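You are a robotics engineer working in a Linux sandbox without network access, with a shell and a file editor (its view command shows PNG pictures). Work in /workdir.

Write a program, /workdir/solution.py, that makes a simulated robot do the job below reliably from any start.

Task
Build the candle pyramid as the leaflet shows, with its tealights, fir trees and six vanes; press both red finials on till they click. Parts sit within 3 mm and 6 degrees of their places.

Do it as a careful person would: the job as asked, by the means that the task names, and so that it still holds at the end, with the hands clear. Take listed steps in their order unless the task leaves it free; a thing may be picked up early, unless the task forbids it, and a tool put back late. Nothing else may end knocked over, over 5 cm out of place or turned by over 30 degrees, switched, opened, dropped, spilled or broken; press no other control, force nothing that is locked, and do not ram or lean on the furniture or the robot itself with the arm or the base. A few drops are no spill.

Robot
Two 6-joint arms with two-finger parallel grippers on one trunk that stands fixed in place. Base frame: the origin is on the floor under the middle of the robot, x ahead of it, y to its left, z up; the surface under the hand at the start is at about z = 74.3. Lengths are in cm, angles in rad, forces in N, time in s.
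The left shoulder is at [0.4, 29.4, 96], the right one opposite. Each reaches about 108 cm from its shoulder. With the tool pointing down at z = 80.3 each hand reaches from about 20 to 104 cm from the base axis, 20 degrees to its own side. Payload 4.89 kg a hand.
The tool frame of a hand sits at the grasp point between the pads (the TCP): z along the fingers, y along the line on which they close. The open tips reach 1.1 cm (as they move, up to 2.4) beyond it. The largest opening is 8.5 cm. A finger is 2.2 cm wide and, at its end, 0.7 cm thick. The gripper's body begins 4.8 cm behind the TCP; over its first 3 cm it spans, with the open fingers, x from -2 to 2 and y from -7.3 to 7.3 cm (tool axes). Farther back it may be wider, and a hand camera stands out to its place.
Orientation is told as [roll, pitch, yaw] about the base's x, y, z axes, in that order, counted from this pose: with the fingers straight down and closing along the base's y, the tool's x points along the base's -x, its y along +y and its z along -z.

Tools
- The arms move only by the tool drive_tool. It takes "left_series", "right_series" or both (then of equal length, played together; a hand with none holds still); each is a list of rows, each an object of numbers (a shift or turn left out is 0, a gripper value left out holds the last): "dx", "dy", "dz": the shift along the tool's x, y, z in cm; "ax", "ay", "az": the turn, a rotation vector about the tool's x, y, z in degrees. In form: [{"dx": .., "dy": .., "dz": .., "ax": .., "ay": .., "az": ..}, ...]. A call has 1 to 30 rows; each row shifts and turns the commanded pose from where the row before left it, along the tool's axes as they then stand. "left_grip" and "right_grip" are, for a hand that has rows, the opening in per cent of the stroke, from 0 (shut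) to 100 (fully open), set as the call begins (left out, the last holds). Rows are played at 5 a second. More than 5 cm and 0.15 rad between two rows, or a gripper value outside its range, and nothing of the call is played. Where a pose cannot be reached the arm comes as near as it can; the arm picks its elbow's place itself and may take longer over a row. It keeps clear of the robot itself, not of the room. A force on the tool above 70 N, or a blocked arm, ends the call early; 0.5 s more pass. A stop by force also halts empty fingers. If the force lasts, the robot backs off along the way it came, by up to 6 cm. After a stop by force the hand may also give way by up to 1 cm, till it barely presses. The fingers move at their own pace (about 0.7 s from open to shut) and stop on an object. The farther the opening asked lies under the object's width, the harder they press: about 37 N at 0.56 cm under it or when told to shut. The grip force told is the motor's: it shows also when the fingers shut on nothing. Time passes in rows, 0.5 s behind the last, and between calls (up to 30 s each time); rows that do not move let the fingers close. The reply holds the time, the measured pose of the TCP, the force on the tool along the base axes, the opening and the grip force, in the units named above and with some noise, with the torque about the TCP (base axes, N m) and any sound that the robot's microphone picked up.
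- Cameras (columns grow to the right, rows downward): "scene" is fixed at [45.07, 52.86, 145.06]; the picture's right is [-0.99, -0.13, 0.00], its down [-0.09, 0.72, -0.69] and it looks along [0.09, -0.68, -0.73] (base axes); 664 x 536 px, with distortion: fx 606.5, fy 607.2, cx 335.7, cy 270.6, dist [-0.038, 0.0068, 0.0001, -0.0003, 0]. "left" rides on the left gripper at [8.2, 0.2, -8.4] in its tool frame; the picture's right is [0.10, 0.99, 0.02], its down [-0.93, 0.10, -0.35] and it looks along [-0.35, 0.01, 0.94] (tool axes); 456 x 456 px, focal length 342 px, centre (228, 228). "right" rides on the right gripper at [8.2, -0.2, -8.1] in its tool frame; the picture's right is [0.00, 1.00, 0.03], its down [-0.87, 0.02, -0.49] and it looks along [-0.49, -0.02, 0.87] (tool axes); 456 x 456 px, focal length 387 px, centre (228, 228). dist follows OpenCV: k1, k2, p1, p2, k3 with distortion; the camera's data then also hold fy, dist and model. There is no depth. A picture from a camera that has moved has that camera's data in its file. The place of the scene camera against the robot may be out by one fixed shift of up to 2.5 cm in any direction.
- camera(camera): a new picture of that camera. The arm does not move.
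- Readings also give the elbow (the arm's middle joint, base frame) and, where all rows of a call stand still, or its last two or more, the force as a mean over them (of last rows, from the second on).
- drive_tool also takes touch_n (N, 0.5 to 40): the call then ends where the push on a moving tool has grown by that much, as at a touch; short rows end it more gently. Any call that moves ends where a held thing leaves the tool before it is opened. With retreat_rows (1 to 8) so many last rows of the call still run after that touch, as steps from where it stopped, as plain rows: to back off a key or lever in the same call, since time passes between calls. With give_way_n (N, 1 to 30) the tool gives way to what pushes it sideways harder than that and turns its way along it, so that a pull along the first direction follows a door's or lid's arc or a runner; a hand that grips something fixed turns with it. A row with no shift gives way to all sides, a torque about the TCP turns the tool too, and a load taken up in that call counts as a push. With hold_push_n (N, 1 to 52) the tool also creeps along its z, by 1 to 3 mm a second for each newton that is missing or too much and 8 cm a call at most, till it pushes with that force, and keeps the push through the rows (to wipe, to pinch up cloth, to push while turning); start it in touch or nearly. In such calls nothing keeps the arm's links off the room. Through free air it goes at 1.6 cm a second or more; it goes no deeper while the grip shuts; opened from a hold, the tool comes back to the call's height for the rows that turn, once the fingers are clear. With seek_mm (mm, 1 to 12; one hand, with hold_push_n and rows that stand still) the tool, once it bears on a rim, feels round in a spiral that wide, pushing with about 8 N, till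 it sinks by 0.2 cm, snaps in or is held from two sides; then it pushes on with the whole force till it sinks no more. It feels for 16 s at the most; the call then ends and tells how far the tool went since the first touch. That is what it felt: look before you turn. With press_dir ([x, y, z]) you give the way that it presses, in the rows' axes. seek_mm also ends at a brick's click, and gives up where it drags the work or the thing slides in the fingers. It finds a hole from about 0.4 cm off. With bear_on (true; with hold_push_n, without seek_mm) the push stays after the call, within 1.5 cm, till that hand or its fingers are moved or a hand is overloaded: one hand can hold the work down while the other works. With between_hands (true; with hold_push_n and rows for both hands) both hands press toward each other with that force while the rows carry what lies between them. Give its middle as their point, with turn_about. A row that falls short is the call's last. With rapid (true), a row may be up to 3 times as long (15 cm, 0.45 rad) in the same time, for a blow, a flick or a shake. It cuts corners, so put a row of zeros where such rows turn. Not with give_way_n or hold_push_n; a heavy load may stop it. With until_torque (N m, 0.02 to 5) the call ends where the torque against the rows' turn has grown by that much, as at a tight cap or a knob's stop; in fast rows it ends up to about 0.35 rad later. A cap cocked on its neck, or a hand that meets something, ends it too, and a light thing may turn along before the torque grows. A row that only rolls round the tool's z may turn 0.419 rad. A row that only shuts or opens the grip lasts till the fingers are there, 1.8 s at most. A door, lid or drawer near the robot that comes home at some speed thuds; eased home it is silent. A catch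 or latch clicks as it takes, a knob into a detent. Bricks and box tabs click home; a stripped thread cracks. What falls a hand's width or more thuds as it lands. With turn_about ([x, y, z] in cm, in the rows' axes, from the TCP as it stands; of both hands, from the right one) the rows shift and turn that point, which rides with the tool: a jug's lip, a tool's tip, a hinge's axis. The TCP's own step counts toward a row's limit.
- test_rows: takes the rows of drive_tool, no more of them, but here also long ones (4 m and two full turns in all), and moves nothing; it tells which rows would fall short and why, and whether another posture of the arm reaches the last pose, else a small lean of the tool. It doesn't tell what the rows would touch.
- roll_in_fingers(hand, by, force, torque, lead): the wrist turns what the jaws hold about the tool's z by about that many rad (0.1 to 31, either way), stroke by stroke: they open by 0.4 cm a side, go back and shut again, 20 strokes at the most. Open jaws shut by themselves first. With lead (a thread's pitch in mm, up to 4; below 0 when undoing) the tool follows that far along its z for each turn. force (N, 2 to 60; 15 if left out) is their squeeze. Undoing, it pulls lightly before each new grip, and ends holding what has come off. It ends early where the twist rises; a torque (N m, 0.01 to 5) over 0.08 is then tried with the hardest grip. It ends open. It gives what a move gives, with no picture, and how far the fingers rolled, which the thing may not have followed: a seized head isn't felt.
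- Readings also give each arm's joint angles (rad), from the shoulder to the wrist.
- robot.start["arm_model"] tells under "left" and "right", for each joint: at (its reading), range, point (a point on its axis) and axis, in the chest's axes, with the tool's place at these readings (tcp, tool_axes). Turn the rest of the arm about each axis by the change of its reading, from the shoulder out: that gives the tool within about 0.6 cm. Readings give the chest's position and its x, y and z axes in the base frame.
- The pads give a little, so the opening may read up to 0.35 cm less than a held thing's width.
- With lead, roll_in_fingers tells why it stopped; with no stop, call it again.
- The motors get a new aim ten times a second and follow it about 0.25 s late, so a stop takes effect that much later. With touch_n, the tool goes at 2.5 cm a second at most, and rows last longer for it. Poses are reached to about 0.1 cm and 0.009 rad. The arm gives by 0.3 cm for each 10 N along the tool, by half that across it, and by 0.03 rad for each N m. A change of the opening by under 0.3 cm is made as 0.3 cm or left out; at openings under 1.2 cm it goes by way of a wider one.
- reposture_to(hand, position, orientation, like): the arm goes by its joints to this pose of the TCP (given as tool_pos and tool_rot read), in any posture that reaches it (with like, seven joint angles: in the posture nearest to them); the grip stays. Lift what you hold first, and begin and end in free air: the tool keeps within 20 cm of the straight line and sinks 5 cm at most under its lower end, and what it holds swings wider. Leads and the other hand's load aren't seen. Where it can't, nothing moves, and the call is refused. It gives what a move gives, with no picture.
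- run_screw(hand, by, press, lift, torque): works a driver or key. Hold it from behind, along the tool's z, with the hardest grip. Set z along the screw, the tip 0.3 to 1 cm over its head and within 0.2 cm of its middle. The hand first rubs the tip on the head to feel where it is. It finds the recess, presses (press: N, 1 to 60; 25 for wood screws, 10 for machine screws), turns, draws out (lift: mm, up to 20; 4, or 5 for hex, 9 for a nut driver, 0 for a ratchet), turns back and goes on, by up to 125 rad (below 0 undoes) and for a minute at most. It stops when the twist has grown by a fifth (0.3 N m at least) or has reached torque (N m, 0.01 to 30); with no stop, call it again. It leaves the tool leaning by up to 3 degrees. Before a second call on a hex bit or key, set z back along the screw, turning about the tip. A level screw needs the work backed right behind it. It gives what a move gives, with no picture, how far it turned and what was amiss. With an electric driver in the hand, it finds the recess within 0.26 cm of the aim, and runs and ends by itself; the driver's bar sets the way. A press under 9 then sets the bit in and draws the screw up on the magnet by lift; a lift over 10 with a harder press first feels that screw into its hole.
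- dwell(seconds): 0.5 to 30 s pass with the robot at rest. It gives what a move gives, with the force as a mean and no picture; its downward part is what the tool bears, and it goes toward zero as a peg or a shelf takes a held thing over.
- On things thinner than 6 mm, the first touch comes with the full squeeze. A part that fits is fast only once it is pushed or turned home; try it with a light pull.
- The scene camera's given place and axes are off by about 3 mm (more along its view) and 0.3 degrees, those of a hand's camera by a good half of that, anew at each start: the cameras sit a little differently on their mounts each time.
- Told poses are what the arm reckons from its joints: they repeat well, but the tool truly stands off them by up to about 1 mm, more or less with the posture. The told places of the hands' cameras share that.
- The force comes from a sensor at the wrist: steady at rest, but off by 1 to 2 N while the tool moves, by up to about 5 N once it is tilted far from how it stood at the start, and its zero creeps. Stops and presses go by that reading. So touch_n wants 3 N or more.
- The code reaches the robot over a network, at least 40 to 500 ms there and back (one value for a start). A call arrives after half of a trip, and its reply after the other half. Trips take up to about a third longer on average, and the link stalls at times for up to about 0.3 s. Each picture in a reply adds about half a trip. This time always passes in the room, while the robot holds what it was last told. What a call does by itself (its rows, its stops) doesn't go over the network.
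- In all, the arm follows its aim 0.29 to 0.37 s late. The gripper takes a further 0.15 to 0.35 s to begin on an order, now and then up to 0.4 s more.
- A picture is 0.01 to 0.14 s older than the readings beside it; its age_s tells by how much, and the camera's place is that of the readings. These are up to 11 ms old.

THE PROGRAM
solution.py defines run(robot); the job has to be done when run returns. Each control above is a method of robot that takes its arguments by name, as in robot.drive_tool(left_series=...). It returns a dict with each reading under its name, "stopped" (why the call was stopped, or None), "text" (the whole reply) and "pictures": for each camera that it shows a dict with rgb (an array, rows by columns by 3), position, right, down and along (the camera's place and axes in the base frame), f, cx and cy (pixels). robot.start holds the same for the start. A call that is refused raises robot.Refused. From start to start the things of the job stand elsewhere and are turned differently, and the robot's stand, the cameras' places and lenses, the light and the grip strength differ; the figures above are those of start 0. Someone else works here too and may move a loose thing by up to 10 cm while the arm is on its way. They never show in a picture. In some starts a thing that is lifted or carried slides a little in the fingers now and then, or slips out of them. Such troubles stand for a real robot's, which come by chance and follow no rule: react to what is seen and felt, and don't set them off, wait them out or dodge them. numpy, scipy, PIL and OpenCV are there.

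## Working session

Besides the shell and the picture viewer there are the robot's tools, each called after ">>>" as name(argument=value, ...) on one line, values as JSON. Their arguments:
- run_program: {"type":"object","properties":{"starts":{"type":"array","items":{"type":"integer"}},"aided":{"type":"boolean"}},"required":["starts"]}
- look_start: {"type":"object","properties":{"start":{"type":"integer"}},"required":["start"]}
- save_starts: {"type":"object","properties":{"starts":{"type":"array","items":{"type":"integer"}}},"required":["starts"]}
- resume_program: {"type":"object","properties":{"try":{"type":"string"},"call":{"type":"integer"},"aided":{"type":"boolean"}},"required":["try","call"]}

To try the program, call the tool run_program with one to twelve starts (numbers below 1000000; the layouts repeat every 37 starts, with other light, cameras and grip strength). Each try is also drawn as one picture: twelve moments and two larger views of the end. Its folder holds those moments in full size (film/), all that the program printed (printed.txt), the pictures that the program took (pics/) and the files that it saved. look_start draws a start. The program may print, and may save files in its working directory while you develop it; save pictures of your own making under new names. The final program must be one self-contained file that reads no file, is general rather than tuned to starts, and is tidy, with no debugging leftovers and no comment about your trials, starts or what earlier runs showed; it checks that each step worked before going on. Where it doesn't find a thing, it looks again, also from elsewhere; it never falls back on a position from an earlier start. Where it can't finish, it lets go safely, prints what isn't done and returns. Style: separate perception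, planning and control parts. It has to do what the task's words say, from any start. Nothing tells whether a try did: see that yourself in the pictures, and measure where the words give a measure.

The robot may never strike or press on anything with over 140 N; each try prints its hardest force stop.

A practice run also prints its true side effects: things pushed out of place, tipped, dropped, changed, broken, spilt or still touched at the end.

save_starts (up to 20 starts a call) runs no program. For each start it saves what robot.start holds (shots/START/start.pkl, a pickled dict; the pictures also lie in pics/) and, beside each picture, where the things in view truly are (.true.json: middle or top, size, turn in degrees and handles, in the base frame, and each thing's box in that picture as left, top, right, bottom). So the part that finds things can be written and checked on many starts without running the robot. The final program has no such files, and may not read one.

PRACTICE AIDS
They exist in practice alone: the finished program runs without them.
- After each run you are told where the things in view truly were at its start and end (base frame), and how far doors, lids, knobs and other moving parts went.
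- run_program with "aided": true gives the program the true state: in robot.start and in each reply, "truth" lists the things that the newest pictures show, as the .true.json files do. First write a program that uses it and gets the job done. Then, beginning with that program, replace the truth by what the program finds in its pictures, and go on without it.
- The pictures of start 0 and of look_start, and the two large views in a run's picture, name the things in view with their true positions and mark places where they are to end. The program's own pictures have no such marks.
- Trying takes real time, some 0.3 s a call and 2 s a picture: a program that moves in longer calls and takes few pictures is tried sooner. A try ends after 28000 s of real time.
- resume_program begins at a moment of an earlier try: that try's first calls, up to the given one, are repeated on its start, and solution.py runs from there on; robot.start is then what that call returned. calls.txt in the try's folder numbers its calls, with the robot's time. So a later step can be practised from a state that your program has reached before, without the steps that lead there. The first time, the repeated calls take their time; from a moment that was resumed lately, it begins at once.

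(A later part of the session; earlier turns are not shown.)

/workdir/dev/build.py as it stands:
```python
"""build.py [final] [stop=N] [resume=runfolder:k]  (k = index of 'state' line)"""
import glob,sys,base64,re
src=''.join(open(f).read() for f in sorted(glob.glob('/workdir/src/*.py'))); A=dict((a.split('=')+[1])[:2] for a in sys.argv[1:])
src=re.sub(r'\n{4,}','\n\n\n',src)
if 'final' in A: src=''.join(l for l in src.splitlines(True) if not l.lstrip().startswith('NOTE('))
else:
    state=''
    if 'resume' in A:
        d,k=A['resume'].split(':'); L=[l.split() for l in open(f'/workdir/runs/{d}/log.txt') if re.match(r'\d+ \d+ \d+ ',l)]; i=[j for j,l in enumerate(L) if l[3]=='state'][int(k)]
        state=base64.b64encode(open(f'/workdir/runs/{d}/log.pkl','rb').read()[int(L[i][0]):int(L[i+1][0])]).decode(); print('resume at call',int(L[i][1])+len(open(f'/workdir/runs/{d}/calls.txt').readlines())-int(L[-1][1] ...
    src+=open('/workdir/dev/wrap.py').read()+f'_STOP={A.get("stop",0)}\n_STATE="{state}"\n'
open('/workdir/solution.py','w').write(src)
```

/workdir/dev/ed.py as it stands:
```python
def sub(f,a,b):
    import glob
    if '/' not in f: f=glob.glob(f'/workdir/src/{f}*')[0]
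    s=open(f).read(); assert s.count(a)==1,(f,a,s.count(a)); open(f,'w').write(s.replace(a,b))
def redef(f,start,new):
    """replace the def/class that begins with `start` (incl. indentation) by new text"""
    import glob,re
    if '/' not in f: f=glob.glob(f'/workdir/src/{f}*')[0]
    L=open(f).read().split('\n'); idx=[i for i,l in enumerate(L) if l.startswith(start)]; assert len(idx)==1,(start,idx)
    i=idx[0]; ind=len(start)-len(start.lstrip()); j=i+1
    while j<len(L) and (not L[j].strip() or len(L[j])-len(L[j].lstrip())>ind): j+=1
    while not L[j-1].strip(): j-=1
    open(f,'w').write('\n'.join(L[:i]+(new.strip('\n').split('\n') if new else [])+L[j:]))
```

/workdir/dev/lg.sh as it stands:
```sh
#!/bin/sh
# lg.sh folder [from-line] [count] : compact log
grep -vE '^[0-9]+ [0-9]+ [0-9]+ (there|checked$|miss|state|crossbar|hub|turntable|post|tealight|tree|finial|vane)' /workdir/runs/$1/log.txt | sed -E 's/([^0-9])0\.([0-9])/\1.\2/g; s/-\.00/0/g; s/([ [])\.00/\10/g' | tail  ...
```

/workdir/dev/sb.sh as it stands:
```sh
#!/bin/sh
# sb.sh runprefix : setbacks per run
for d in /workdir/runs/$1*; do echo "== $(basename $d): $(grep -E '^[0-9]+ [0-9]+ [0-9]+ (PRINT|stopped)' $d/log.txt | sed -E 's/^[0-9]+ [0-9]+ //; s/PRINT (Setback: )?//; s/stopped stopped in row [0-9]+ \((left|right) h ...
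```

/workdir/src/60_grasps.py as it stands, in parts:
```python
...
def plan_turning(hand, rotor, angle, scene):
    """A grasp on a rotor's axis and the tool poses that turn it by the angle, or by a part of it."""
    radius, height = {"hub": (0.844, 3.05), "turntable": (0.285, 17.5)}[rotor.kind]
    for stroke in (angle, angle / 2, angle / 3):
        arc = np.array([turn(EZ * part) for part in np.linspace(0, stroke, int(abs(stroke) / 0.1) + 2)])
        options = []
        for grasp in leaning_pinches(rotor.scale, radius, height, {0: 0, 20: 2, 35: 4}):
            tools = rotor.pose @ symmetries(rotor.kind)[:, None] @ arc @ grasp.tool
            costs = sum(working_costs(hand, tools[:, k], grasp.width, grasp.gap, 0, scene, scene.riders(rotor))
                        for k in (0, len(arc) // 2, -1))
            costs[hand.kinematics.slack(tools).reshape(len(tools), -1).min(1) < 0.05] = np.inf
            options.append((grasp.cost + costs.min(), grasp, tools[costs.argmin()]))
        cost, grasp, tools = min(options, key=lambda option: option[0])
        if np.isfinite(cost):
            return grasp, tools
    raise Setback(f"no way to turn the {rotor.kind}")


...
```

```bash
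cd /workdir && for r in 020_start5 020_start14; do echo == $r; dev/lg.sh $r 1 5000 | grep placed | tail -20 | cut -d' ' -f5- | tr '\n' '|'; echo; done; grep -h gentle runs/020*/log.txt | cut -d' ' -f5- | tr '\n' '|'; grep -h "pressing" runs/020*/log.txt | cut -d' ' -f5- | tr '\n' '|' | cut -c1-1500
```

```text
== 020_start5
tealight [.07 -.12 .10] [-2.75 -1.71 0]|tealight [.01 -.01 -.01] [-.24 -1.44 0]|tealight [.06 .08 -.05] [.49 1.70 0]|tealight [-.04 0 -.02] [.42 2.18 0]|turntable [.04 .06 0] [.13 -.05 0]|post [0 .02 -.01] [.10 .01 0]|post [-.03 .09 0] [.18 0 0]|crossbar [.02 .10 -.04] [-.84 -.09 .02]|tree [.01 .01 .03] [.20 .25 0]|tree [-.01 0 -.03] [-.78 .47 0]|tree [.04 .01 .05] [.59 .12 0]|hub [.04 -.02 -.03] [.37 -.16 0]|finial [0 .01 .02] [-.76 -1.04 0]|finial [-.02 0 -.04] [-1.12 .84 0]|vane [.11 0 .07] [-.48 3.85 .91]|vane [.11 0 .10] [1.28 3.25 -.32]|vane [.10 0 .12] [.03 2.96 -.68]|vane [.11 0 .08] [1.22 2.39 -1.26]|vane [.15 0 .10] [-.78 1.93 .95]|vane [.10 0 .07] [-.65 3.91 1.14]|
== 020_start14
tealight [.02 .03 .05] [1.38 .39 0]|tealight [-.04 -.14 .06] [-2.28 2.46 0]|tealight [.02 -.06 .03] [.06 -1.55 0]|tealight [-.05 -.01 -.05] [-1.13 1.75 0]|turntable [.02 .02 0] [.14 .17 0]|post [.03 -.03 -.03] [.08 -.05 0]|post [-.06 .02 -.01] [.14 -.07 0]|crossbar [0 0 -.05] [.18 -.12 .22]|tree [.03 .02 .03] [-.46 .07 0]|tree [-.03 .01 .02] [1.29 -.12 0]|tree [-.01 0 -.01] [.68 .01 0]|hub [-.02 .09 -.01] [.03 -.22 0]|finial [.08 .05 .02] [2.16 -2.81 0]|finial [.02 .03 .01] [1.06 -1.47 0]|vane [.04 0 .10] [.01 3.15 .18]|vane [.02 0 .07] [.20 2.78 .80]|vane [.10 0 .11] [-.16 3.02 -.36]|vane [.10 0 .11] [.54 2.77 1.65]|vane [.05 0 .10] [.27 3.08 -.01]|vane [.05 0 .09] [.07 3.05 .17]|
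0.15 -0.08 0.80|0.19 -0.08 4.10|0.15 -0.05 2.70|0.19 -0.08 5.70|0.15 -0.05 2.90|0.15 -0.08 1.20|0.19 -0.08 4.10|0.15 -0.10 1.80|0.19 -0.10 2.70|0.23 -0.10 3.40|0.15 -0.10 1.50|0.19 -0.10 2.60|0.23 -0.10 3.50|0.15 -0.03 1.40|0.19 -0.03 2.40|0.23 -0.03 3.90|0.15 -0.10 2.50|0.19 -0.10 3.80|0.15 -0.08 2.40|0.19 -0.08 5.50|0.15 -0.08 2.90|0.15 -0.08 5.00|0.15 -0.08 2.60|0.19 -0.08 5.20|0.15 -0.03 3.60|0.15 -0.03 4.00|0.15 -0.07 5.50|0.15 -0.07 6.20|[0.40 1.30 5.50] [0.03 -0.02 -0.04] 0|[0.40 1.20 8.20] [0.05 -0.02 -0.05] 0|[0.60 1.20 10.60] [0.06 -0.02 -0.06] 0|[0.40 2.30 13.10] [0.05 -0.08 -0.01] 0|[1.00 2.30 15.00] [0.18 -0.06 -0.01] 1|[1.20 2.30 4.00] [0.03 -0.01 -0.03] 1|[1.10 2.10 6.00] [0.04 -0.00 -0.04] 1|[1.20 3.10 10.00] [0.06 -0.03 -0.00] 1|[0.80 2.20 11.70] [0.08 0.03 0.01] 1|[1.30 2.40 13.00] [0.09 0.02 0.02] 1|[0.40 2.90 16.30] [0.17 -0.01 0.01] 2|[1.00 1.20 5.20] [-0.01 0.03 0.04] 0|[1.10 1.00 7.00] [0.00 0.02 0.02] 0|[1.30 1.00 8.30] [0.02 0.02 0.01] 0|[1.40 1.00 11.90] [0.03 0.02 -0.00] 0|[1.20 0.90 13.50] [0.05 0.02 -0.02] 0|[0.60 1.40 15.20] [0.13 0.01 0.03] 1|[0.90 0.40 7.50] [-0.18 -0.03 -0.10] 1|[0.80 0.40 10.70] [-0.15 -0.04 -0.11] 1|[1.30 1.00 12.80] [-0.14 -0.05 -0.10] 1|[1.10 0.60 14.60] [-0.12 -0.04 -0.08] 1|[1.10 1.40 16.80] [-0.03 -0.07 -0.11] 2|[0.90 -0.90 3.20] [0.06 -0.06 -0.07] 0|[1.20 -0.90 5.00] [0.09 -0.06 -0.07] 0|[0.70 -1.40 7.10] [0.06 -0.09 -0.01] 0|[0.00 -1.70 9.90] [0.16 -0.09 -0.03] 1|[1.30 -1.30 6.90] [-0.04 0.06 0.01] 1|[1.50 -1.20 10.70] [-0.08 0.06 0.02] 1|[1.10 -1.80 13.00] [-0.15 0.05 -0.05] 2|[-1.80 0.00 0.90] [-0.00 -0.02 0.01] 0|[-2.00 -0.20 5.20] [0.00 -0.03 0.03] 0|[-1.70 0.00 7.00] [0.02 -0.02 0.02] 0|[-2.20 -0.50 11.00] [0.01 -0.02 0.05] 0|[-2.00 0.10 12.00] [0.10 -0.03 0.07] 1|[-1.10 -1.10 4.90] [0.03 0.02 -0.01] 1|[-0.80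 -1.40 8.10] [0.04 0.01 -0.02] 1|[-1.20 -0.90 12.70] [0.04 0.00 0.01] 1|[-1.00 -0.50 15.00] [0.07 -0.02 -0.00] 1|[-1.80 -1.20 14.90] [0.11 0.00 0.
```

```bash
cd /workdir/dev && cat > e.py <<'EOF'
from ed import *
sub('60','{"hub": (0.844, 3.05)','{"hub": (0.844, 3.3)')
EOF
python e.py && cd .. && python dev/build.py && python -c "import solution"
```

```text
(no output)
```

>>> run_program(starts=[6,7,9,10,11,13,25,8])

```text
start 6: the program ran to its end; ended at 1789 s after 965 calls; force stops 0; side effects: none; picture: runs/021_start6/film.png
truly, at the start (base frame, cm): red tealight middle [45.1, 15.7, 74.7], turned 31.0 degrees; red tealight middle [44.7, 6.3, 74.7], turned -96.0 degrees; red tealight middle [35.9, -2.2, 74.7], turned -83.0 degrees; red tealight middle [46.2, -4.5, 74.7], turned -162.0 degrees; turntable with spindle middle [61.6, 25.0, 84.0], turned -86.0 degrees; green fir tree middle [45.0, 22.6, 76.9], turned -160.0 degrees; green fir tree middle [51.0, 25.2, 76.9], turned 121.0 degrees; green fir tree middle [54.0, 40.3, 76.9], turned 7.0 degrees; turned post middle [61.0, 33.6, 81.7], turned 180.0 degrees; turned post middle [60.6, 39.3, 81.7], turned -86.0 degrees; brown crossbar middle [38.3, 1.5, 75.2], turned -80.0 degrees; slotted vane hub middle [65.3, -14.9, 75.8], turned -86.0 degrees; wooden vane middle [42.0, -18.7, 74.9], turned -47.0 degrees; wooden vane middle [37.9, -31.3, 74.2], turned -57.0 degrees; wooden vane middle [48.7, -20.8, 75.3], turned -83.0 degrees; wooden vane middle [45.7, -35.9, 74.3], turned -81.0 degrees
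truly, at the end (base frame, cm): red tealight middle [64.5, -1.3, 76.6], turned 3.0 degrees; red tealight middle [54.8, -2.0, 76.6], turned -149.0 degrees; red tealight middle [53.9, 9.8, 76.6], turned -47.0 degrees; red tealight middle [63.6, 10.5, 76.6], turned -156.0 degrees; turntable with spindle middle [59.2, 4.3, 84.8], turned 165.0 degrees; green fir tree middle [56.6, 3.6, 79.6], turned 155.0 degrees; green fir tree middle [61.1, 2.4, 79.6], turned -16.0 degrees; green fir tree middle [59.9, 6.8, 79.6], turned -131.0 degrees; turned post middle [58.5, 13.8, 82.1], turned 144.0 degrees; turned post middle [59.8, -5.2, 82.1], turned -121.0 degrees; brown crossbar middle [59.2, 4.3, 88.2], turned -86.0 degrees; slotted vane hub middle [59.2, 4.3, 94.5], turned -165.0 degrees; wooden vane middle [53.4, 2.8, 94.3], turned -165.0 degrees; wooden vane middle [40.8, 26.6, 75.2], turned -116.0 degrees; wooden vane middle [55.0, 8.5, 94.0], turned 135.0 degrees; wooden vane middle [63.3, 0.1, 94.2], turned -46.0 degrees
Stopped: the grip missed. Not done: 1 x vane.

start 7: the program ran to its end; ended at 1719 s after 999 calls; force stops 0; side effects: none; picture: runs/021_start7/film.png
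truly, at the start (base frame, cm): red tealight middle [62.5, 5.1, 75.2], turned -62.0 degrees; red tealight middle [64.6, -1.9, 75.2], turned 175.0 degrees; red tealight middle [65.2, -7.9, 75.2], turned -148.0 degrees; red tealight middle [66.8, -13.9, 75.2], turned -65.0 degrees; turntable with spindle middle [76.8, 18.9, 84.9], turned -77.0 degrees; green fir tree middle [62.9, 11.7, 77.6], turned -79.0 degrees; green fir tree middle [71.5, 13.2, 77.6], turned 151.0 degrees; green fir tree middle [69.0, 33.8, 77.6], turned 14.0 degrees; turned post middle [74.7, 27.6, 82.5], turned -107.0 degrees; turned post middle [73.4, 33.4, 82.5], turned 85.0 degrees; brown crossbar middle [58.9, -5.7, 75.8], turned 104.0 degrees; slotted vane hub middle [89.9, -30.0, 76.4], turned 120.0 degrees; wooden vane middle [63.6, -27.7, 76.2], turned -77.0 degrees; wooden vane middle [61.7, -40.2, 74.8], turned -50.0 degrees; wooden vane middle [71.2, -25.9, 76.2], turned -77.0 degrees; wooden vane middle [75.3, -35.0, 75.5], turned 116.0 degrees
truly, at the end (base frame, cm): red tealight middle [74.3, -10.1, 77.2], turned -46.0 degrees; red tealight middle [71.5, 2.0, 77.2], turned -133.0 degrees; red tealight middle [84.2, -7.7, 77.2], turned 173.0 degrees; red tealight middle [81.4, 4.3, 77.2], turned -33.0 degrees; turntable with spindle middle [77.8, -2.9, 85.8], turned -128.0 degrees; green fir tree middle [77.4, -5.6, 80.4], turned -40.0 degrees; green fir tree middle [75.7, -1.1, 80.4], turned -39.0 degrees; turned post middle [80.1, -12.6, 83.0], turned -143.0 degrees; turned post middle [75.6, 6.8, 83.0], turned 70.0 degrees; brown crossbar middle [77.9, -2.8, 89.3], turned 103.0 degrees; slotted vane hub middle [77.9, -2.9, 95.9], turned -46.0 degrees; wooden vane middle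 [73.5, 1.6, 95.7], turned 134.0 degrees; wooden vane middle [52.0, 20.0, 75.8], turned -113.0 degrees; wooden vane middle [83.9, -1.4, 95.2], turned 14.0 degrees; wooden vane middle [82.1, -7.3, 95.3], turned -46.0 degrees; wooden vane middle [79.6, 3.1, 95.4], turned 74.0 degrees
Stopped: the grip missed. Not done: 1 x vane.

start 9: the program ran to its end; ended at 1652 s after 990 calls; force stops 0; side effects: none; picture: runs/021_start9/film.png
truly, at the start (base frame, cm): red tealight middle [39.9, 1.0, 74.8], turned -175.0 degrees; red tealight middle [41.0, -3.9, 74.8], turned 116.0 degrees; red tealight middle [41.8, -13.5, 74.8], turned 25.0 degrees; red tealight middle [42.5, -21.0, 74.8], turned 96.0 degrees; turntable with spindle middle [54.5, 13.5, 84.0], turned -82.0 degrees; green fir tree middle [38.1, 6.9, 77.0], turned 49.0 degrees; green fir tree middle [38.8, 12.3, 77.0], turned -46.0 degrees; green fir tree middle [56.6, 29.0, 77.0], turned -109.0 degrees; turned post middle [54.2, 19.8, 81.6], turned 70.0 degrees; turned post middle [52.5, 27.7, 81.7], turned -82.0 degrees; brown crossbar middle [34.2, -9.0, 75.3], turned 91.0 degrees; slotted vane hub middle [64.9, -33.7, 75.9], turned -162.0 degrees; wooden vane middle [32.8, -31.9, 74.2], turned -68.0 degrees; wooden vane middle [39.8, -46.1, 75.3], turned -1.0 degrees; wooden vane middle [45.5, -28.7, 75.6], turned -82.0 degrees; wooden vane middle [47.2, -40.5, 75.6], turned -82.0 degrees
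truly, at the end (base frame, cm): red tealight middle [49.8, -13.8, 76.7], turned -154.0 degrees; red tealight middle [48.0, -2.1, 76.7], turned 61.0 degrees; red tealight middle [59.4, -12.4, 76.7], turned -15.0 degrees; red tealight middle [57.6, -0.7, 76.7], turned 154.0 degrees; turntable with spindle middle [53.7, -7.3, 84.9], turned -128.0 degrees; green fir tree middle [56.1, -6.3, 79.7], turned -97.0 degrees; turned post middle [52.3, 2.2, 82.2], turned 36.0 degrees; turned post middle [55.1, -16.7, 82.2], turned -120.0 degrees; brown crossbar middle [53.8, -7.3, 88.2], turned 98.0 degrees; slotted vane hub middle [53.7, -7.3, 94.5], turned 0.0 degrees; wooden vane middle [50.8, -2.2, 94.1], turned 119.0 degrees; wooden vane middle [56.7, -2.2, 94.1], turned 60.0 degrees; wooden vane middle [47.8, -7.4, 94.1], turned 180.0 degrees; wooden vane middle [56.6, -12.5, 94.1], turned -60.0 degrees; wooden vane middle [59.6, -7.4, 94.1], turned 0.0 degrees; wooden vane middle [50.7, -12.4, 94.1], turned -120.0 degrees
The pyramid is built.

start 10: the program ran to its end; ended at 1791 s after 979 calls; force stops 0; side effects: none; picture: runs/021_start10/film.png
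truly, at the start (base frame, cm): red tealight middle [59.6, 8.6, 76.4], turned -132.0 degrees; red tealight middle [61.4, 1.8, 76.4], turned -46.0 degrees; red tealight middle [59.6, -7.7, 76.4], turned -76.0 degrees; red tealight middle [61.1, -12.6, 76.4], turned -168.0 degrees; turntable with spindle middle [76.6, 16.7, 85.5], turned -89.0 degrees; green fir tree middle [69.2, 12.3, 78.6], turned 56.0 degrees; green fir tree middle [65.7, 19.4, 78.7], turned -125.0 degrees; green fir tree middle [74.5, 40.2, 77.8], turned 126.0 degrees; turned post middle [75.3, 22.8, 83.2], turned 151.0 degrees; turned post middle [76.3, 30.8, 83.3], turned -89.0 degrees; brown crossbar middle [54.5, -4.7, 77.0], turned 95.0 degrees; slotted vane hub middle [81.2, -33.4, 77.6], turned 113.0 degrees; wooden vane middle [55.3, -23.6, 77.3], turned -89.0 degrees; wooden vane middle [55.5, -35.5, 76.7], turned -34.0 degrees; wooden vane middle [62.6, -23.5, 77.3], turned -89.0 degrees; wooden vane middle [66.2, -34.5, 76.8], turned 16.0 degrees
truly, at the end (base frame, cm): red tealight middle [77.9, 2.4, 78.3], turned -100.0 degrees; red tealight middle [68.6, -9.5, 78.3], turned 3.0 degrees; red tealight middle [78.1, -9.3, 78.3], turned -47.0 degrees; red tealight middle [68.4, 2.3, 78.3], turned -103.0 degrees; turntable with spindle middle [73.2, -3.6, 86.4], turned -127.0 degrees; green fir tree middle [72.9, -6.2, 81.3], turned 91.0 degrees; green fir tree middle [75.6, -2.6, 81.3], turned 98.0 degrees; green fir tree middle [71.1, -2.0, 81.3], turned 83.0 degrees; turned post middle [73.4, -12.9, 83.8], turned 131.0 degrees; turned post middle [73.0, 5.9, 83.8], turned -112.0 degrees; brown crossbar middle [73.2, -3.5, 89.7], turned 91.0 degrees; slotted vane hub middle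 [73.2, -3.6, 95.9], turned -88.0 degrees; wooden vane middle [73.0, 2.3, 95.5], turned 92.0 degrees; wooden vane middle [68.1, -0.9, 95.5], turned 152.0 degrees; wooden vane middle [78.1, -0.4, 95.5], turned 32.0 degrees; wooden vane middle [73.4, -9.4, 95.5], turned -88.0 degrees
The pyramid is built.

start 11: the program ran to its end; ended at 1271 s after 794 calls; force stops 0; side effects: none; picture: runs/021_start11/film.png
truly, at the start (base frame, cm): red tealight middle [63.4, 25.4, 75.3], turned -91.0 degrees; red tealight middle [65.1, 8.6, 75.3], turned 91.0 degrees; red tealight middle [58.3, 21.6, 75.3], turned 178.0 degrees; red tealight middle [52.4, 4.0, 74.4], turned -117.0 degrees; turntable with spindle middle [79.7, 26.0, 84.4], turned -85.0 degrees; green fir tree middle [72.7, 26.8, 77.5], turned -170.0 degrees; green fir tree middle [66.3, 20.2, 77.5], turned -46.0 degrees; green fir tree middle [84.5, 45.7, 76.7], turned -41.0 degrees; turned post middle [78.9, 34.4, 82.2], turned -85.0 degrees; turned post middle [78.4, 40.1, 82.2], turned -71.0 degrees; brown crossbar middle [59.3, 5.2, 75.8], turned 98.0 degrees; slotted vane hub middle [84.4, -13.4, 76.4], turned -85.0 degrees; wooden vane middle [59.2, -17.0, 75.8], turned 51.0 degrees; wooden vane middle [63.7, -27.2, 75.7], turned 93.0 degrees; wooden vane middle [68.8, -15.3, 76.2], turned -85.0 degrees; wooden vane middle [69.9, -27.1, 76.2], turned -85.0 degrees
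truly, at the end (base frame, cm): red tealight middle [83.3, 0.1, 77.2], turned -117.0 degrees; red tealight middle [82.2, 11.7, 77.2], turned 115.0 degrees; red tealight middle [73.7, -0.8, 77.2], turned 164.0 degrees; red tealight middle [72.6, 10.8, 77.2], turned -130.0 degrees; turntable with spindle middle [78.0, 5.4, 85.3], turned -89.0 degrees; green fir tree middle [79.3, 7.7, 80.1], turned 96.0 degrees; green fir tree middle [79.3, 3.1, 80.1], turned 27.0 degrees; green fir tree middle [75.4, 5.4, 80.1], turned -16.0 degrees; turned post middle [77.1, 14.9, 82.6], turned -112.0 degrees; turned post middle [78.9, -3.9, 82.6], turned -101.0 degrees; brown crossbar middle [78.0, 5.5, 88.6], turned 96.0 degrees; slotted vane hub middle [77.9, 5.4, 94.8], turned -57.0 degrees; wooden vane middle [74.8, 10.3, 94.3], turned 123.0 degrees; wooden vane middle [72.1, 5.1, 94.2], turned -177.0 degrees; wooden vane middle [68.8, -15.3, 76.2], turned -85.0 degrees; wooden vane middle [69.9, -27.1, 76.2], turned -85.0 degrees
Stopped: the grip missed. Not done: 4 x vane.

start 13: the program ran to its end; ended at 1434 s after 908 calls; force stops 0; side effects: none; picture: runs/021_start13/film.png
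truly, at the start (base frame, cm): red tealight middle [52.3, 12.0, 75.6], turned 122.0 degrees; red tealight middle [55.2, 7.9, 75.6], turned -10.0 degrees; red tealight middle [55.6, -5.9, 75.6], turned -14.0 degrees; red tealight middle [42.1, 4.5, 75.2], turned 84.0 degrees; turntable with spindle middle [66.5, 28.1, 85.0], turned -76.0 degrees; green fir tree middle [56.9, 19.9, 77.9], turned -86.0 degrees; green fir tree middle [56.6, 31.0, 77.9], turned 35.0 degrees; green fir tree middle [66.9, 44.0, 77.9], turned -171.0 degrees; turned post middle [64.4, 36.5, 82.7], turned -76.0 degrees; turned post middle [63.0, 42.2, 82.7], turned -76.0 degrees; brown crossbar middle [47.1, 2.6, 76.1], turned 105.0 degrees; slotted vane hub middle [81.0, -18.7, 76.8], turned 16.0 degrees; wooden vane middle [63.5, -37.0, 74.8], turned -6.0 degrees; wooden vane middle [52.8, -28.7, 75.3], turned 140.0 degrees; wooden vane middle [61.6, -15.4, 76.5], turned -76.0 degrees; wooden vane middle [64.5, -27.2, 76.5], turned -76.0 degrees
truly, at the end (base frame, cm): red tealight middle [74.0, 2.3, 77.5], turned 129.0 degrees; red tealight middle [71.1, 13.9, 77.5], turned 25.0 degrees; red tealight middle [61.5, 11.7, 77.5], turned 18.0 degrees; red tealight middle [64.4, -0.1, 77.5], turned 47.0 degrees; turntable with spindle middle [67.7, 6.9, 85.9], turned -3.0 degrees; green fir tree middle [65.5, 8.5, 80.6], turned -51.0 degrees; green fir tree middle [67.6, 4.3, 80.6], turned 79.0 degrees; green fir tree middle [70.1, 8.1, 80.6], turned 172.0 degrees; turned post middle [65.4, 16.4, 83.1], turned -115.0 degrees; turned post middle [70.0, -2.4, 83.1], turned -116.0 degrees; brown crossbar middle [67.7, 7.0, 89.3], turned 104.0 degrees; slotted vane hub middle [67.7, 6.9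, 95.6], turned 160.0 degrees; wooden vane middle [66.7, 12.8, 95.2], turned 100.0 degrees; wooden vane middle [72.3, 10.8, 95.3], turned 40.0 degrees; wooden vane middle [73.4, 4.9, 95.3], turned -20.0 degrees; wooden vane middle [63.1, 3.1, 95.3], turned -140.0 degrees
The pyramid is built.

start 25: the program ran to its end; ended at 774 s after 481 calls; force stops 0; side effects: py finial1 is still touched; picture: runs/021_start25/film.png
truly, at the start (base frame, cm): red tealight middle [44.5, 12.8, 75.8], turned -56.0 degrees; red tealight middle [43.0, 21.4, 75.8], turned 107.0 degrees; red tealight middle [35.3, 13.8, 75.8], turned 8.0 degrees; red tealight middle [50.4, -8.9, 75.8], turned 68.0 degrees; turntable with spindle middle [50.5, 24.3, 85.4], turned 102.0 degrees; green fir tree middle [53.6, 18.3, 78.2], turned -174.0 degrees; green fir tree middle [44.3, 6.6, 78.2], turned -123.0 degrees; green fir tree middle [52.8, 34.6, 78.2], turned 90.0 degrees; turned post middle [59.1, 31.9, 83.1], turned -79.0 degrees; turned post middle [58.0, 37.8, 83.1], turned -79.0 degrees; brown crossbar middle [39.4, -2.2, 76.4], turned 109.0 degrees; slotted vane hub middle [72.7, -24.4, 77.0], turned 176.0 degrees; wooden vane middle [45.8, -23.0, 76.8], turned -79.0 degrees; wooden vane middle [48.1, -35.3, 76.8], turned -79.0 degrees; wooden vane middle [42.2, -39.6, 75.2], turned -79.0 degrees; wooden vane middle [54.0, -32.1, 76.1], turned 96.0 degrees
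truly, at the end (base frame, cm): red tealight middle [64.7, 8.4, 77.8], turned -29.0 degrees; red tealight middle [67.1, -3.8, 77.8], turned 83.0 degrees; red tealight middle [57.1, -5.8, 77.8], turned -1.0 degrees; red tealight middle [54.7, 6.4, 77.8], turned 98.0 degrees; turntable with spindle middle [60.9, 1.3, 86.4], turned 37.0 degrees; green fir tree middle [62.0, 3.9, 81.0], turned 80.0 degrees; green fir tree middle [62.6, -0.9, 81.0], turned -51.0 degrees; green fir tree middle [58.1, 0.9, 81.0], turned 24.0 degrees; turned post middle [59.1, 11.1, 83.6], turned -118.0 degrees; turned post middle [62.9, -8.5, 83.6], turned -121.0 degrees; brown crossbar middle [61.0, 1.3, 90.0], turned 101.0 degrees; slotted vane hub middle [72.7, -24.4, 77.0], turned 176.0 degrees; wooden vane middle [45.8, -23.0, 76.8], turned -79.0 degrees; wooden vane middle [48.1, -35.3, 76.8], turned -79.0 degrees; wooden vane middle [42.2, -39.6, 75.2], turned -79.0 degrees; wooden vane middle [54.0, -32.1, 76.1], turned 96.0 degrees
Stopped: no place to set the finial down. Not done: 2 x finial, 1 x hub, 6 x vane.
The hands could not be cleared: no place to set the finial down.

start 8: the program ran to its end; ended at 1853 s after 1039 calls; force stops 0; side effects: none; picture: runs/021_start8/film.png
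truly, at the start (base frame, cm): red tealight middle [42.2, 9.9, 75.2], turned 93.0 degrees; red tealight middle [43.1, -0.1, 75.2], turned -145.0 degrees; red tealight middle [33.8, -4.0, 75.0], turned -165.0 degrees; red tealight middle [34.8, -10.2, 75.0], turned -154.0 degrees; turntable with spindle middle [57.8, 21.9, 84.7], turned -78.0 degrees; green fir tree middle [45.9, 18.6, 77.5], turned 179.0 degrees; green fir tree middle [49.9, 21.7, 77.5], turned 45.0 degrees; green fir tree middle [50.3, 33.5, 77.5], turned -135.0 degrees; turned post middle [56.0, 30.5, 82.4], turned -78.0 degrees; turned post middle [56.0, 34.0, 82.3], turned -154.0 degrees; brown crossbar middle [39.6, -3.5, 75.8], turned 117.0 degrees; slotted vane hub middle [69.5, -23.3, 76.4], turned -151.0 degrees; wooden vane middle [44.0, -23.4, 76.1], turned -78.0 degrees; wooden vane middle [39.4, -32.4, 74.6], turned 73.0 degrees; wooden vane middle [51.4, -21.9, 76.1], turned -78.0 degrees; wooden vane middle [54.5, -35.5, 75.5], turned -32.0 degrees
truly, at the end (base frame, cm): red tealight middle [64.4, -4.3, 77.2], turned 94.0 degrees; red tealight middle [61.9, 7.5, 77.2], turned -154.0 degrees; red tealight middle [52.2, 5.5, 77.2], turned -139.0 degrees; red tealight middle [54.7, -6.4, 77.2], turned 140.0 degrees; turntable with spindle middle [58.4, 0.5, 85.6], turned -99.0 degrees; green fir tree middle [59.3, -2.0, 80.3], turned 179.0 degrees; green fir tree middle [60.1, 2.6, 80.3], turned -75.0 degrees; green fir tree middle [55.7, 1.0, 80.3], turned 141.0 degrees; turned post middle [56.3, 10.1, 82.8], turned -110.0 degrees; turned post middle [60.3, -9.0, 82.8], turned 117.0 degrees; brown crossbar middle [58.4, 0.6, 89.0], turned -78.0 degrees; slotted vane hub middle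 [58.3, 0.5, 95.4], turned -28.0 degrees; wooden vane middle [58.5, -5.5, 95.1], turned -88.0 degrees; wooden vane middle [63.5, 3.7, 95.1], turned 32.0 degrees; wooden vane middle [63.7, -2.4, 95.1], turned -28.0 degrees; wooden vane middle [58.2, 6.6, 95.1], turned 92.0 degrees
The pyramid is built.
```

```bash
cd /workdir && dev/sb.sh 021 12; for r in 6 7 11; do dev/lg.sh 021_start$r 1 5000 | grep -B2 "grip missed" | head -6; done; grep -h -A1 "turning hub" runs/021*/log.txt | grep gripped | cut -d' ' -f5-8 | tr '\n' '|'
```

```text
== 021_start10: 1355 no free way for the left arm.|1415 : the held thing left the tool 0.79 0.10|1420 the grip missed.|1430 : the held thing left the tool 0.79 0.00|1435 the grip missed.|1446 : the held thing left the tool 0.79 0.10|1450 the grip missed.|1461 : the held thing left the tool 0.79 0.10|1466 the grip missed.|1791 The pyramid is built.|
== 021_start11: 837 : the held thing left the tool 0.84 0.00|837 a hub slipped out of the fingers.|1151 the grip missed.|1163 the grip missed.|1175 the grip missed.|1187 the grip missed.|1201 the grip missed.|1213 the grip missed.|1225 the grip missed.|1237 the grip missed.|1250 the grip missed.|1250 Stopped: the grip missed. Not done: 4 x vane.|
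== 021_start13: 1434 The pyramid is built.|
== 021_start25: 105 : the held thing left the tool 3.76 2.10|214 : the held thing left the tool 4.64 0.10|214 a tealight slipped out of the fingers.|773 no place to set the finial down.|773 no place to set the finial down.|773 no place to set the finial down.|773 no place to set the finial down.|773 no place to set the finial down.|773 no place to set the finial down.|773 no place to set the finial down.|773 no place to set the finial down.|773 no place to set the finial down.|
== 021_start6: 1008 a vane is not where it was.|1648 the grip missed.|1662 the grip missed.|1673 : the held thing left the tool 0.85 2.30|1678 the grip missed.|1693 the grip missed.|1707 the grip missed.|1718 : the held thing left the tool 0.82 0.00|1723 the grip missed.|1738 the grip missed.|1752 the grip missed.|1766 the grip missed.|
== 021_start7: 273 a tealight is not where it was.|1337 : the held thing left the tool 0.96 1.10|1463 the grip missed.|1589 the grip missed.|1599 : the held thing left the tool 0.88 0.10|1604 the grip missed.|1616 the grip missed.|1629 the grip missed.|1642 the grip missed.|1652 : the held thing left the tool 0.91 0.10|1657 the grip missed.|1670 the grip missed.|
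== 021_start8: 753 the crossbar is not over its place.|864 : the held thing left the tool 0.85 0.10|864 a finial slipped out of the fingers.|975 : the held thing left the tool 0.81 0.10|975 a finial slipped out of the fingers.|1616 : the held thing left the tool 0.00 46.40|1616 a vane slipped out of the fingers.|1853 The pyramid is built.|
== 021_start9: 680 : the held thing left the tool 1.39 0.00|680 a crossbar slipped out of the fingers.|1539 no free way for the right arm.|1652 The pyramid is built.|
1857619 875 1633 turning hub -120.00 22
1857757 880 1643 gripped False 1.67 .88 9.90 [-.20 -.20 8.60]
1857991 882 1648 PRINT Setback: the grip missed.
1858041 884 1650 turning hub -120.00 22
1858179 889 1658 gripped False 1.67 0 6.10 [.60 .20 12.20]
1858413 891 1662 PRINT Setback: the grip missed.
1739260 832 1451 turning hub -60.00 12
1739398 837 1460 gripped False 1.74 .99 2.10 [0 -.30 9.90]
1739632 839 1463 PRINT Setback: the grip missed.
--
1855750 908 1575 turning hub -60.00 12
1855888 913 1586 gripped False 1.74 .96 .10 [-.20 -.60 8.40]
1526679 706 1139 turning hub -75.00 15
1526817 711 1148 gripped False 1.65 .80 2.00 [-1.50 .60 5.40]
1527051 713 1151 PRINT Setback: the grip missed.
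1527101 715 1153 turning hub -75.00 15
1527239 720 1160 gripped False 1.65 .84 2.20 [-1.00 .90 6.10]
1527473 722 1163 PRINT Setback: the grip missed.
False 1.64 1.65 43.90|False 1.64 1.65 45.30|False 1.64 1.65 44.10|False 1.64 1.58 43.90|False 1.65 0.80 2.00|False 1.65 0.84 2.20|False 1.65 0.80 2.20|False 1.65 0.80 2.00|False 1.65 0.84 2.00|False 1.65 0.88 1.60|False 1.65 0.92 1.70|False 1.65 0.84 1.30|False 1.65 0.80 0.10|False 1.69 1.63 48.00|False 1.69 1.73 55.60|False 1.67 1.73 37.20|False 1.67 0.88 9.90|False 1.67 0.00 6.10|False 1.67 0.95 2.00|False 1.67 0.92 3.00|False 1.67 0.92 3.10|False 1.67 0.07 3.40|False 1.67 0.31 4.40|False 1.74 1.61 54.80|False 1.74 1.79 66.40|False 1.74 0.99 2.10|False 1.74 1.79 66.00|False 1.74 0.96 0.10|False 1.74 1.04 0.60|False 1.74 0.00 1.80|False 1.74 0.91 3.30|False 1.74 0.91 6.20|False 1.74 0.96 2.40|False 1.71 1.76 46.10|False 1.71 1.68 47.30|False 1.67 1.72 21.40|False 1.67 1.63 20.00|False 1.67 1.72 24.30|False 1.67 1.63 20.20|
```

```bash
cd /workdir && dev/lg.sh 021_start25 1 5000 | grep -B7 "no place to set" | head -9; grep -n "state" runs/021_start25/log.txt | tail -1; cat dev/D.py; cat dev/show.py; cat dev/dry2.py | head -70
```

```text
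960060 459 736 felt True .44 .03 [.40 1.10 1.30]
960292 463 739 refit crossbar .59 [-.09 -.01 .02] [.04 .01 -.03] base .76 [-.03 .05 -.09] [0 .04 .15]
968045 463 739 placed crossbar [-.03 .08 0] [-.07 .01 -.03]
1009626 471 755 inspected finial .48 1.78 91.91
1017026 471 755 pickup finial right 18.84 1.90 7.06 [35.44 24.73 77.58]
1026186 479 771 gripped False 1.90 1.84 24.90 [.40 .50 1.10]
1026420 481 773 refit finial .53 [-.20 -.01 .25] [0 -2.88 .13]
1033063 481 773 PRINT Setback: no place to set the finial down.
1033129 481 773 PRINT Setback: no place to set the finial down.
204:968294 463 739 state
"""dev helpers: loads all src files into one namespace"""
import glob,pickle,json,time,sys,os
_src=''.join(open(f).read() for f in sorted(glob.glob('/workdir/src/*.py')))
open(f'/workdir/tmp/all.py','w').write(_src)
exec(compile(_src,'/workdir/tmp/all.py','exec'))
np.set_printoptions(suppress=True,precision=3,linewidth=170)
SV=sorted(int(os.path.basename(f)[:-4]) for f in glob.glob('/workdir/data/sv/*.pkl'))
def load_views(n):
    d=pickle.load(open(f'/workdir/data/sv/{n}.pkl','rb')); out=[]
    for s,tag,pic,tools,op in d['log']:
        v=View(pic,told_pose(pic),s,tools,[Body(finger_shape(round(op[k],1)),tools[k]) for k in tools]); v.tag=tag; v.op=op; out.append(v)
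    return out
def truth(n):
    T={}
    for f in glob.glob(f'/workdir/shots/{n%37}/pics/*.true.json'):
        j=json.load(open(f))
        for t in (j if isinstance(j,list) else j['things']): T[(t['name'],tuple(t['centre']))]=t
    return list(T.values())
def overlay(v,bodies,others=(),centre=None,half=None,size=456,pose=None,text=None,cols=((0,255,0),(0,255,255),(255,0,255))):
    if centre is None: c=v.size/2-.5; h=v.size.max()/2
    else: c=v.project(np.asarray(centre,float)); h=half*v.focal[0]/norm(centre-v.eye)
    k=size/2/h; M=np.array([[k,0,size/2-k*c[0]],[0,k,size/2-k*c[1]]])
    im=cv2.warpAffine(v.rgb[...,::-1],M,(size,size),flags=cv2.INTER_CUBIC)
    for i,b in enumerate(bodies):
        o=visible_outline(b,v,list(others)+list(bodies)); px=v.project(apply(b.parent(v)@b.pose,b.scale*o.points),pose)
        for p in (px*k+M[:,2]).round().astype(int):
            if 0<=p[0]<size and 0<=p[1]<size: im[p[1]:p[1]+1+(k>2),p[0]:p[0]+1+(k>2)]=cols[i%len(cols)]
    if text: cv2.putText(im,text,(3,12),0,.42,(255,255,255),1)
    return im
def mont(ims,cols,out='/workdir/v/a.png'):
    ims=list(ims)
    while len(ims)%cols: ims.append(ims[0]*0)
    cv2.imwrite(out,np.vstack([np.hstack(ims[k:k+cols]) for k in range(0,len(ims),cols)]))
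def cal_views(n):
    V=[v for v in load_views(n) if v.tag!='rest']; P,s,C,M=pickle.load(open(f'/workdir/tmp/cal{n}.pkl','rb'))
    for v,c in zip(V,C): v.pose=c
    pal=palettes(V,P)
    for v in V: v.palette=pal[v.camera]
    return V,Body(BASE,P,s)
def true_bodies(n,s):
    out=[]
    for t in truth(n):
        kind=next(k for k,w in (('tealight','tealight'),('turntable','turntable'),('tree','tree'),('post','post'),('crossbar','crossbar'),('hub','hub'),('finial','finial'),('vane','wooden vane'),(None,'')) if w in t['name'])
        if kind and t.get('tilt',0)<5:
            sh=SHAPES[kind]; out.append((kind,Body(sh,upright(t['centre'],t['yaw']*DEG)@shift(-s*sh.middle),s)))
    return out
def paramfit(make,p0,sig,obs,reaches=(3,2,1.5,1,1,.8)):
    """make(p)->Shape ; obs=[(view,pose,scale,others)] ; numeric fit of shape parameters"""
    p=np.array(p0,float); sig=np.array(sig,float)
    for reach in reaches:
        sh=make(p); shs=[make(p+1e-4*e) for e in np.eye(len(p))]; H=np.diag(sig**-2.); g=-H@(p-p0); a=b=0
        for v,pose,s,others in obs:
            body=Body(sh,pose,s); o=visible_outline(body,v,others)
            if len(o.points)<4: continue
            m=EdgeMatch(body,o,v,v.pose,reach); J=[]
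            for s2 in shs:
                q=s2.outline(local(pose,v.eye)/s).points; d=q[((o.points[:,None]-q)**2).sum(-1).argmin(1)]-o.points; d[norm(d)>2e-3]=0
                J.append(dot(s*d@pose[:3,:3].T,m.gradient)/1e-4)
            J=np.array(J).T; w=m.weights(reach); H+=(J.T*w*4)@J; g+=(J.T*w*4)@m.offset; a+=w.sum(); b+=m.share.sum()
        p+=np.linalg.solve(H,g)
    return p,a/(b+1)
NOTES=[]
def NOTE(*a): NOTES.append(a)
TRUEKINDS={'red tealight':'tealight','turntable with spindle':'turntable','green fir tree':'tree','turned post':'post','brown crossbar':'crossbar','slotted vane hub':'hub','wooden vane':'vane','red finial':'finial'}
_W={}
def entry(folder,pos):
    """load a NOTE entry of a run"""
    if not _W:
        src=open('/workdir/dev/wrap.py').read(); exec(src[:src.index('def _txt')],globals()); _W[1]=1
    folder=glob.glob(f'/workdir/runs/{folder}')[0]; f=open(folder+'/log.pkl','rb'); f.seek(pos); u=_U(f); u.folder=folder; return u.load()
def lines(folder,tag):
    import re
    return [(int(l.split()[0]),l.rstrip()) for l in open(glob.glob(f'/workdir/runs/{folder}')[0]+'/log.txt') if re.match(r'\d+ \d+ \d+ '+tag,l)]
def tiles(e,half=4,size=300,raw=False,focus=None):
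    if e[0]=='refit': V,B,O=e[2],[f for f,_ in e[4]],e[5]
    elif e[0]=='inspected': V,B,O=e[5],[e[7]],e[8]
    elif e[0]=='shown': V,B,O=e[3],[e[5]],[]
    elif e[0]=='checked': return [overlay(e[2],[] if raw else e[3].loose,size=size)]
    elif e[0]=='collected': return [overlay(v,[] if raw else e[3].loose,size=size) for v in e[2]]
    c=B[0].middle if focus is None else B[0].point(focus)
    return [overlay(v,[] if raw else B,O,apply(B[0].parent(v),c),half,size,text=v.name) for v in V]
@lru_cache(None)
def _picmap(folder):
    calls=[l.split() for l in open(folder+'/calls.txt')]; n=int(open(folder+'/log.txt').read().strip().split('\n')[-1].split()[1]); off=len(calls)-n
    cams=[int(c[0])-off for c in calls if c[3]=='camera' and int(c[0])>off]
    fs=sorted(glob.glob(folder+'/pics/*.png'),key=lambda f:int(os.path.basename(f).split('_')[0])); return dict(zip(cams,fs[-len(cams):]))
def _picfile(folder,name): return _picmap(folder)[int(name.split('_')[0])-1]
"""show.py folder pos[,pos..] [half] [size] [cols] [raw] [focus x,y,z]"""
from D import *
a=sys.argv[1:]+[None]*6
T=[t for p in a[1].split(',') for t in tiles(entry(a[0],int(p)),float(a[2] or 4),int(a[3] or 300),a[5]=='1',a[6] and np.array(a[6].split(','),float))]
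mont(T,int(a[4] or min(len(T),3)))
"""dry run of the job with perception stubbed: dry2.py starts..."""
import D,sys,time,pickle,traceback
from D import *
from fake import Fake
class F(Fake):
    def drive_tool(s,**k):
        r=Fake.drive_tool(s,**k)
        for d in SIDES:
            if d+'_grip' in k and s.width is not None and s.w[d]<s.width: s.w[d]=r[d+'_gripper_width']=s.width
            r[d+'_grip_force']=20
        return r
D.time=type("T",(),{"sleep":staticmethod(lambda s:None)})
D.is_gone=lambda *a:False
D.best_fit=lambda g,*a,**k:(g[0],.5)
D.fit_together=lambda b,*a:[(x,.5) for x in b]
D.spin_of=lambda *a:0.
_c=Builder.close_on
def co(s,hand,tool,grasp,*a):
    s.rig.robot.width=grasp.width
    try: _c(s,hand,tool,grasp,*a)
    finally: s.rig.robot.width=None
Builder.close_on=co
_p=Rig.press
def pr(s,*a,**k): s.snaps+=1
Rig.press=pr
def go(n):
    r=F(D,pickle.load(open(f'/workdir/shots/{n%37}/start.pkl','rb'))); r.width=None; B=Builder(r); P,s=pickle.load(open(f'/workdir/tmp/cal{n}.pkl','rb'))[:2]
    def survey():
        B.rig.scene=Scene(Body(BASE,P,s)); B.scene.loose=[Body(SHAPES[k],p,s) for k,p in pickle.load(open(f'/workdir/tmp/found{n}.pkl','rb'))]
        for h in B.rig.hands: h.pose=h.aim=r.P[h.side]=h.rest
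    def collect(views,area): B.scene.loose+=B._lost; B._lost=[]
    _s=B.search
    def search(): B._lost=[p.at(shift(0,0,.5)@p.pose) for p in B.scene.lost]; _s()
    B.survey=survey; B.collect=collect; B.search=search; t=time.time(); NOTES.clear(); msgs=[]; D.print=lambda m:msgs.append(f'[{len(B.scene.built())}]'+m[9:])
    try: B.build()
    except Setback as e: msgs.append('STOP '+str(e))
    print(n,'built',len(B.scene.built()),'sim',round(r.t),'cpu',round(time.time()-t),'turns',sum(a[0]=='turning' for a in NOTES),{m:msgs.count(m) for m in msgs},flush=True)
    return B
if __name__=='__main__':
    for n in map(int,sys.argv[1:]): go(n)
```

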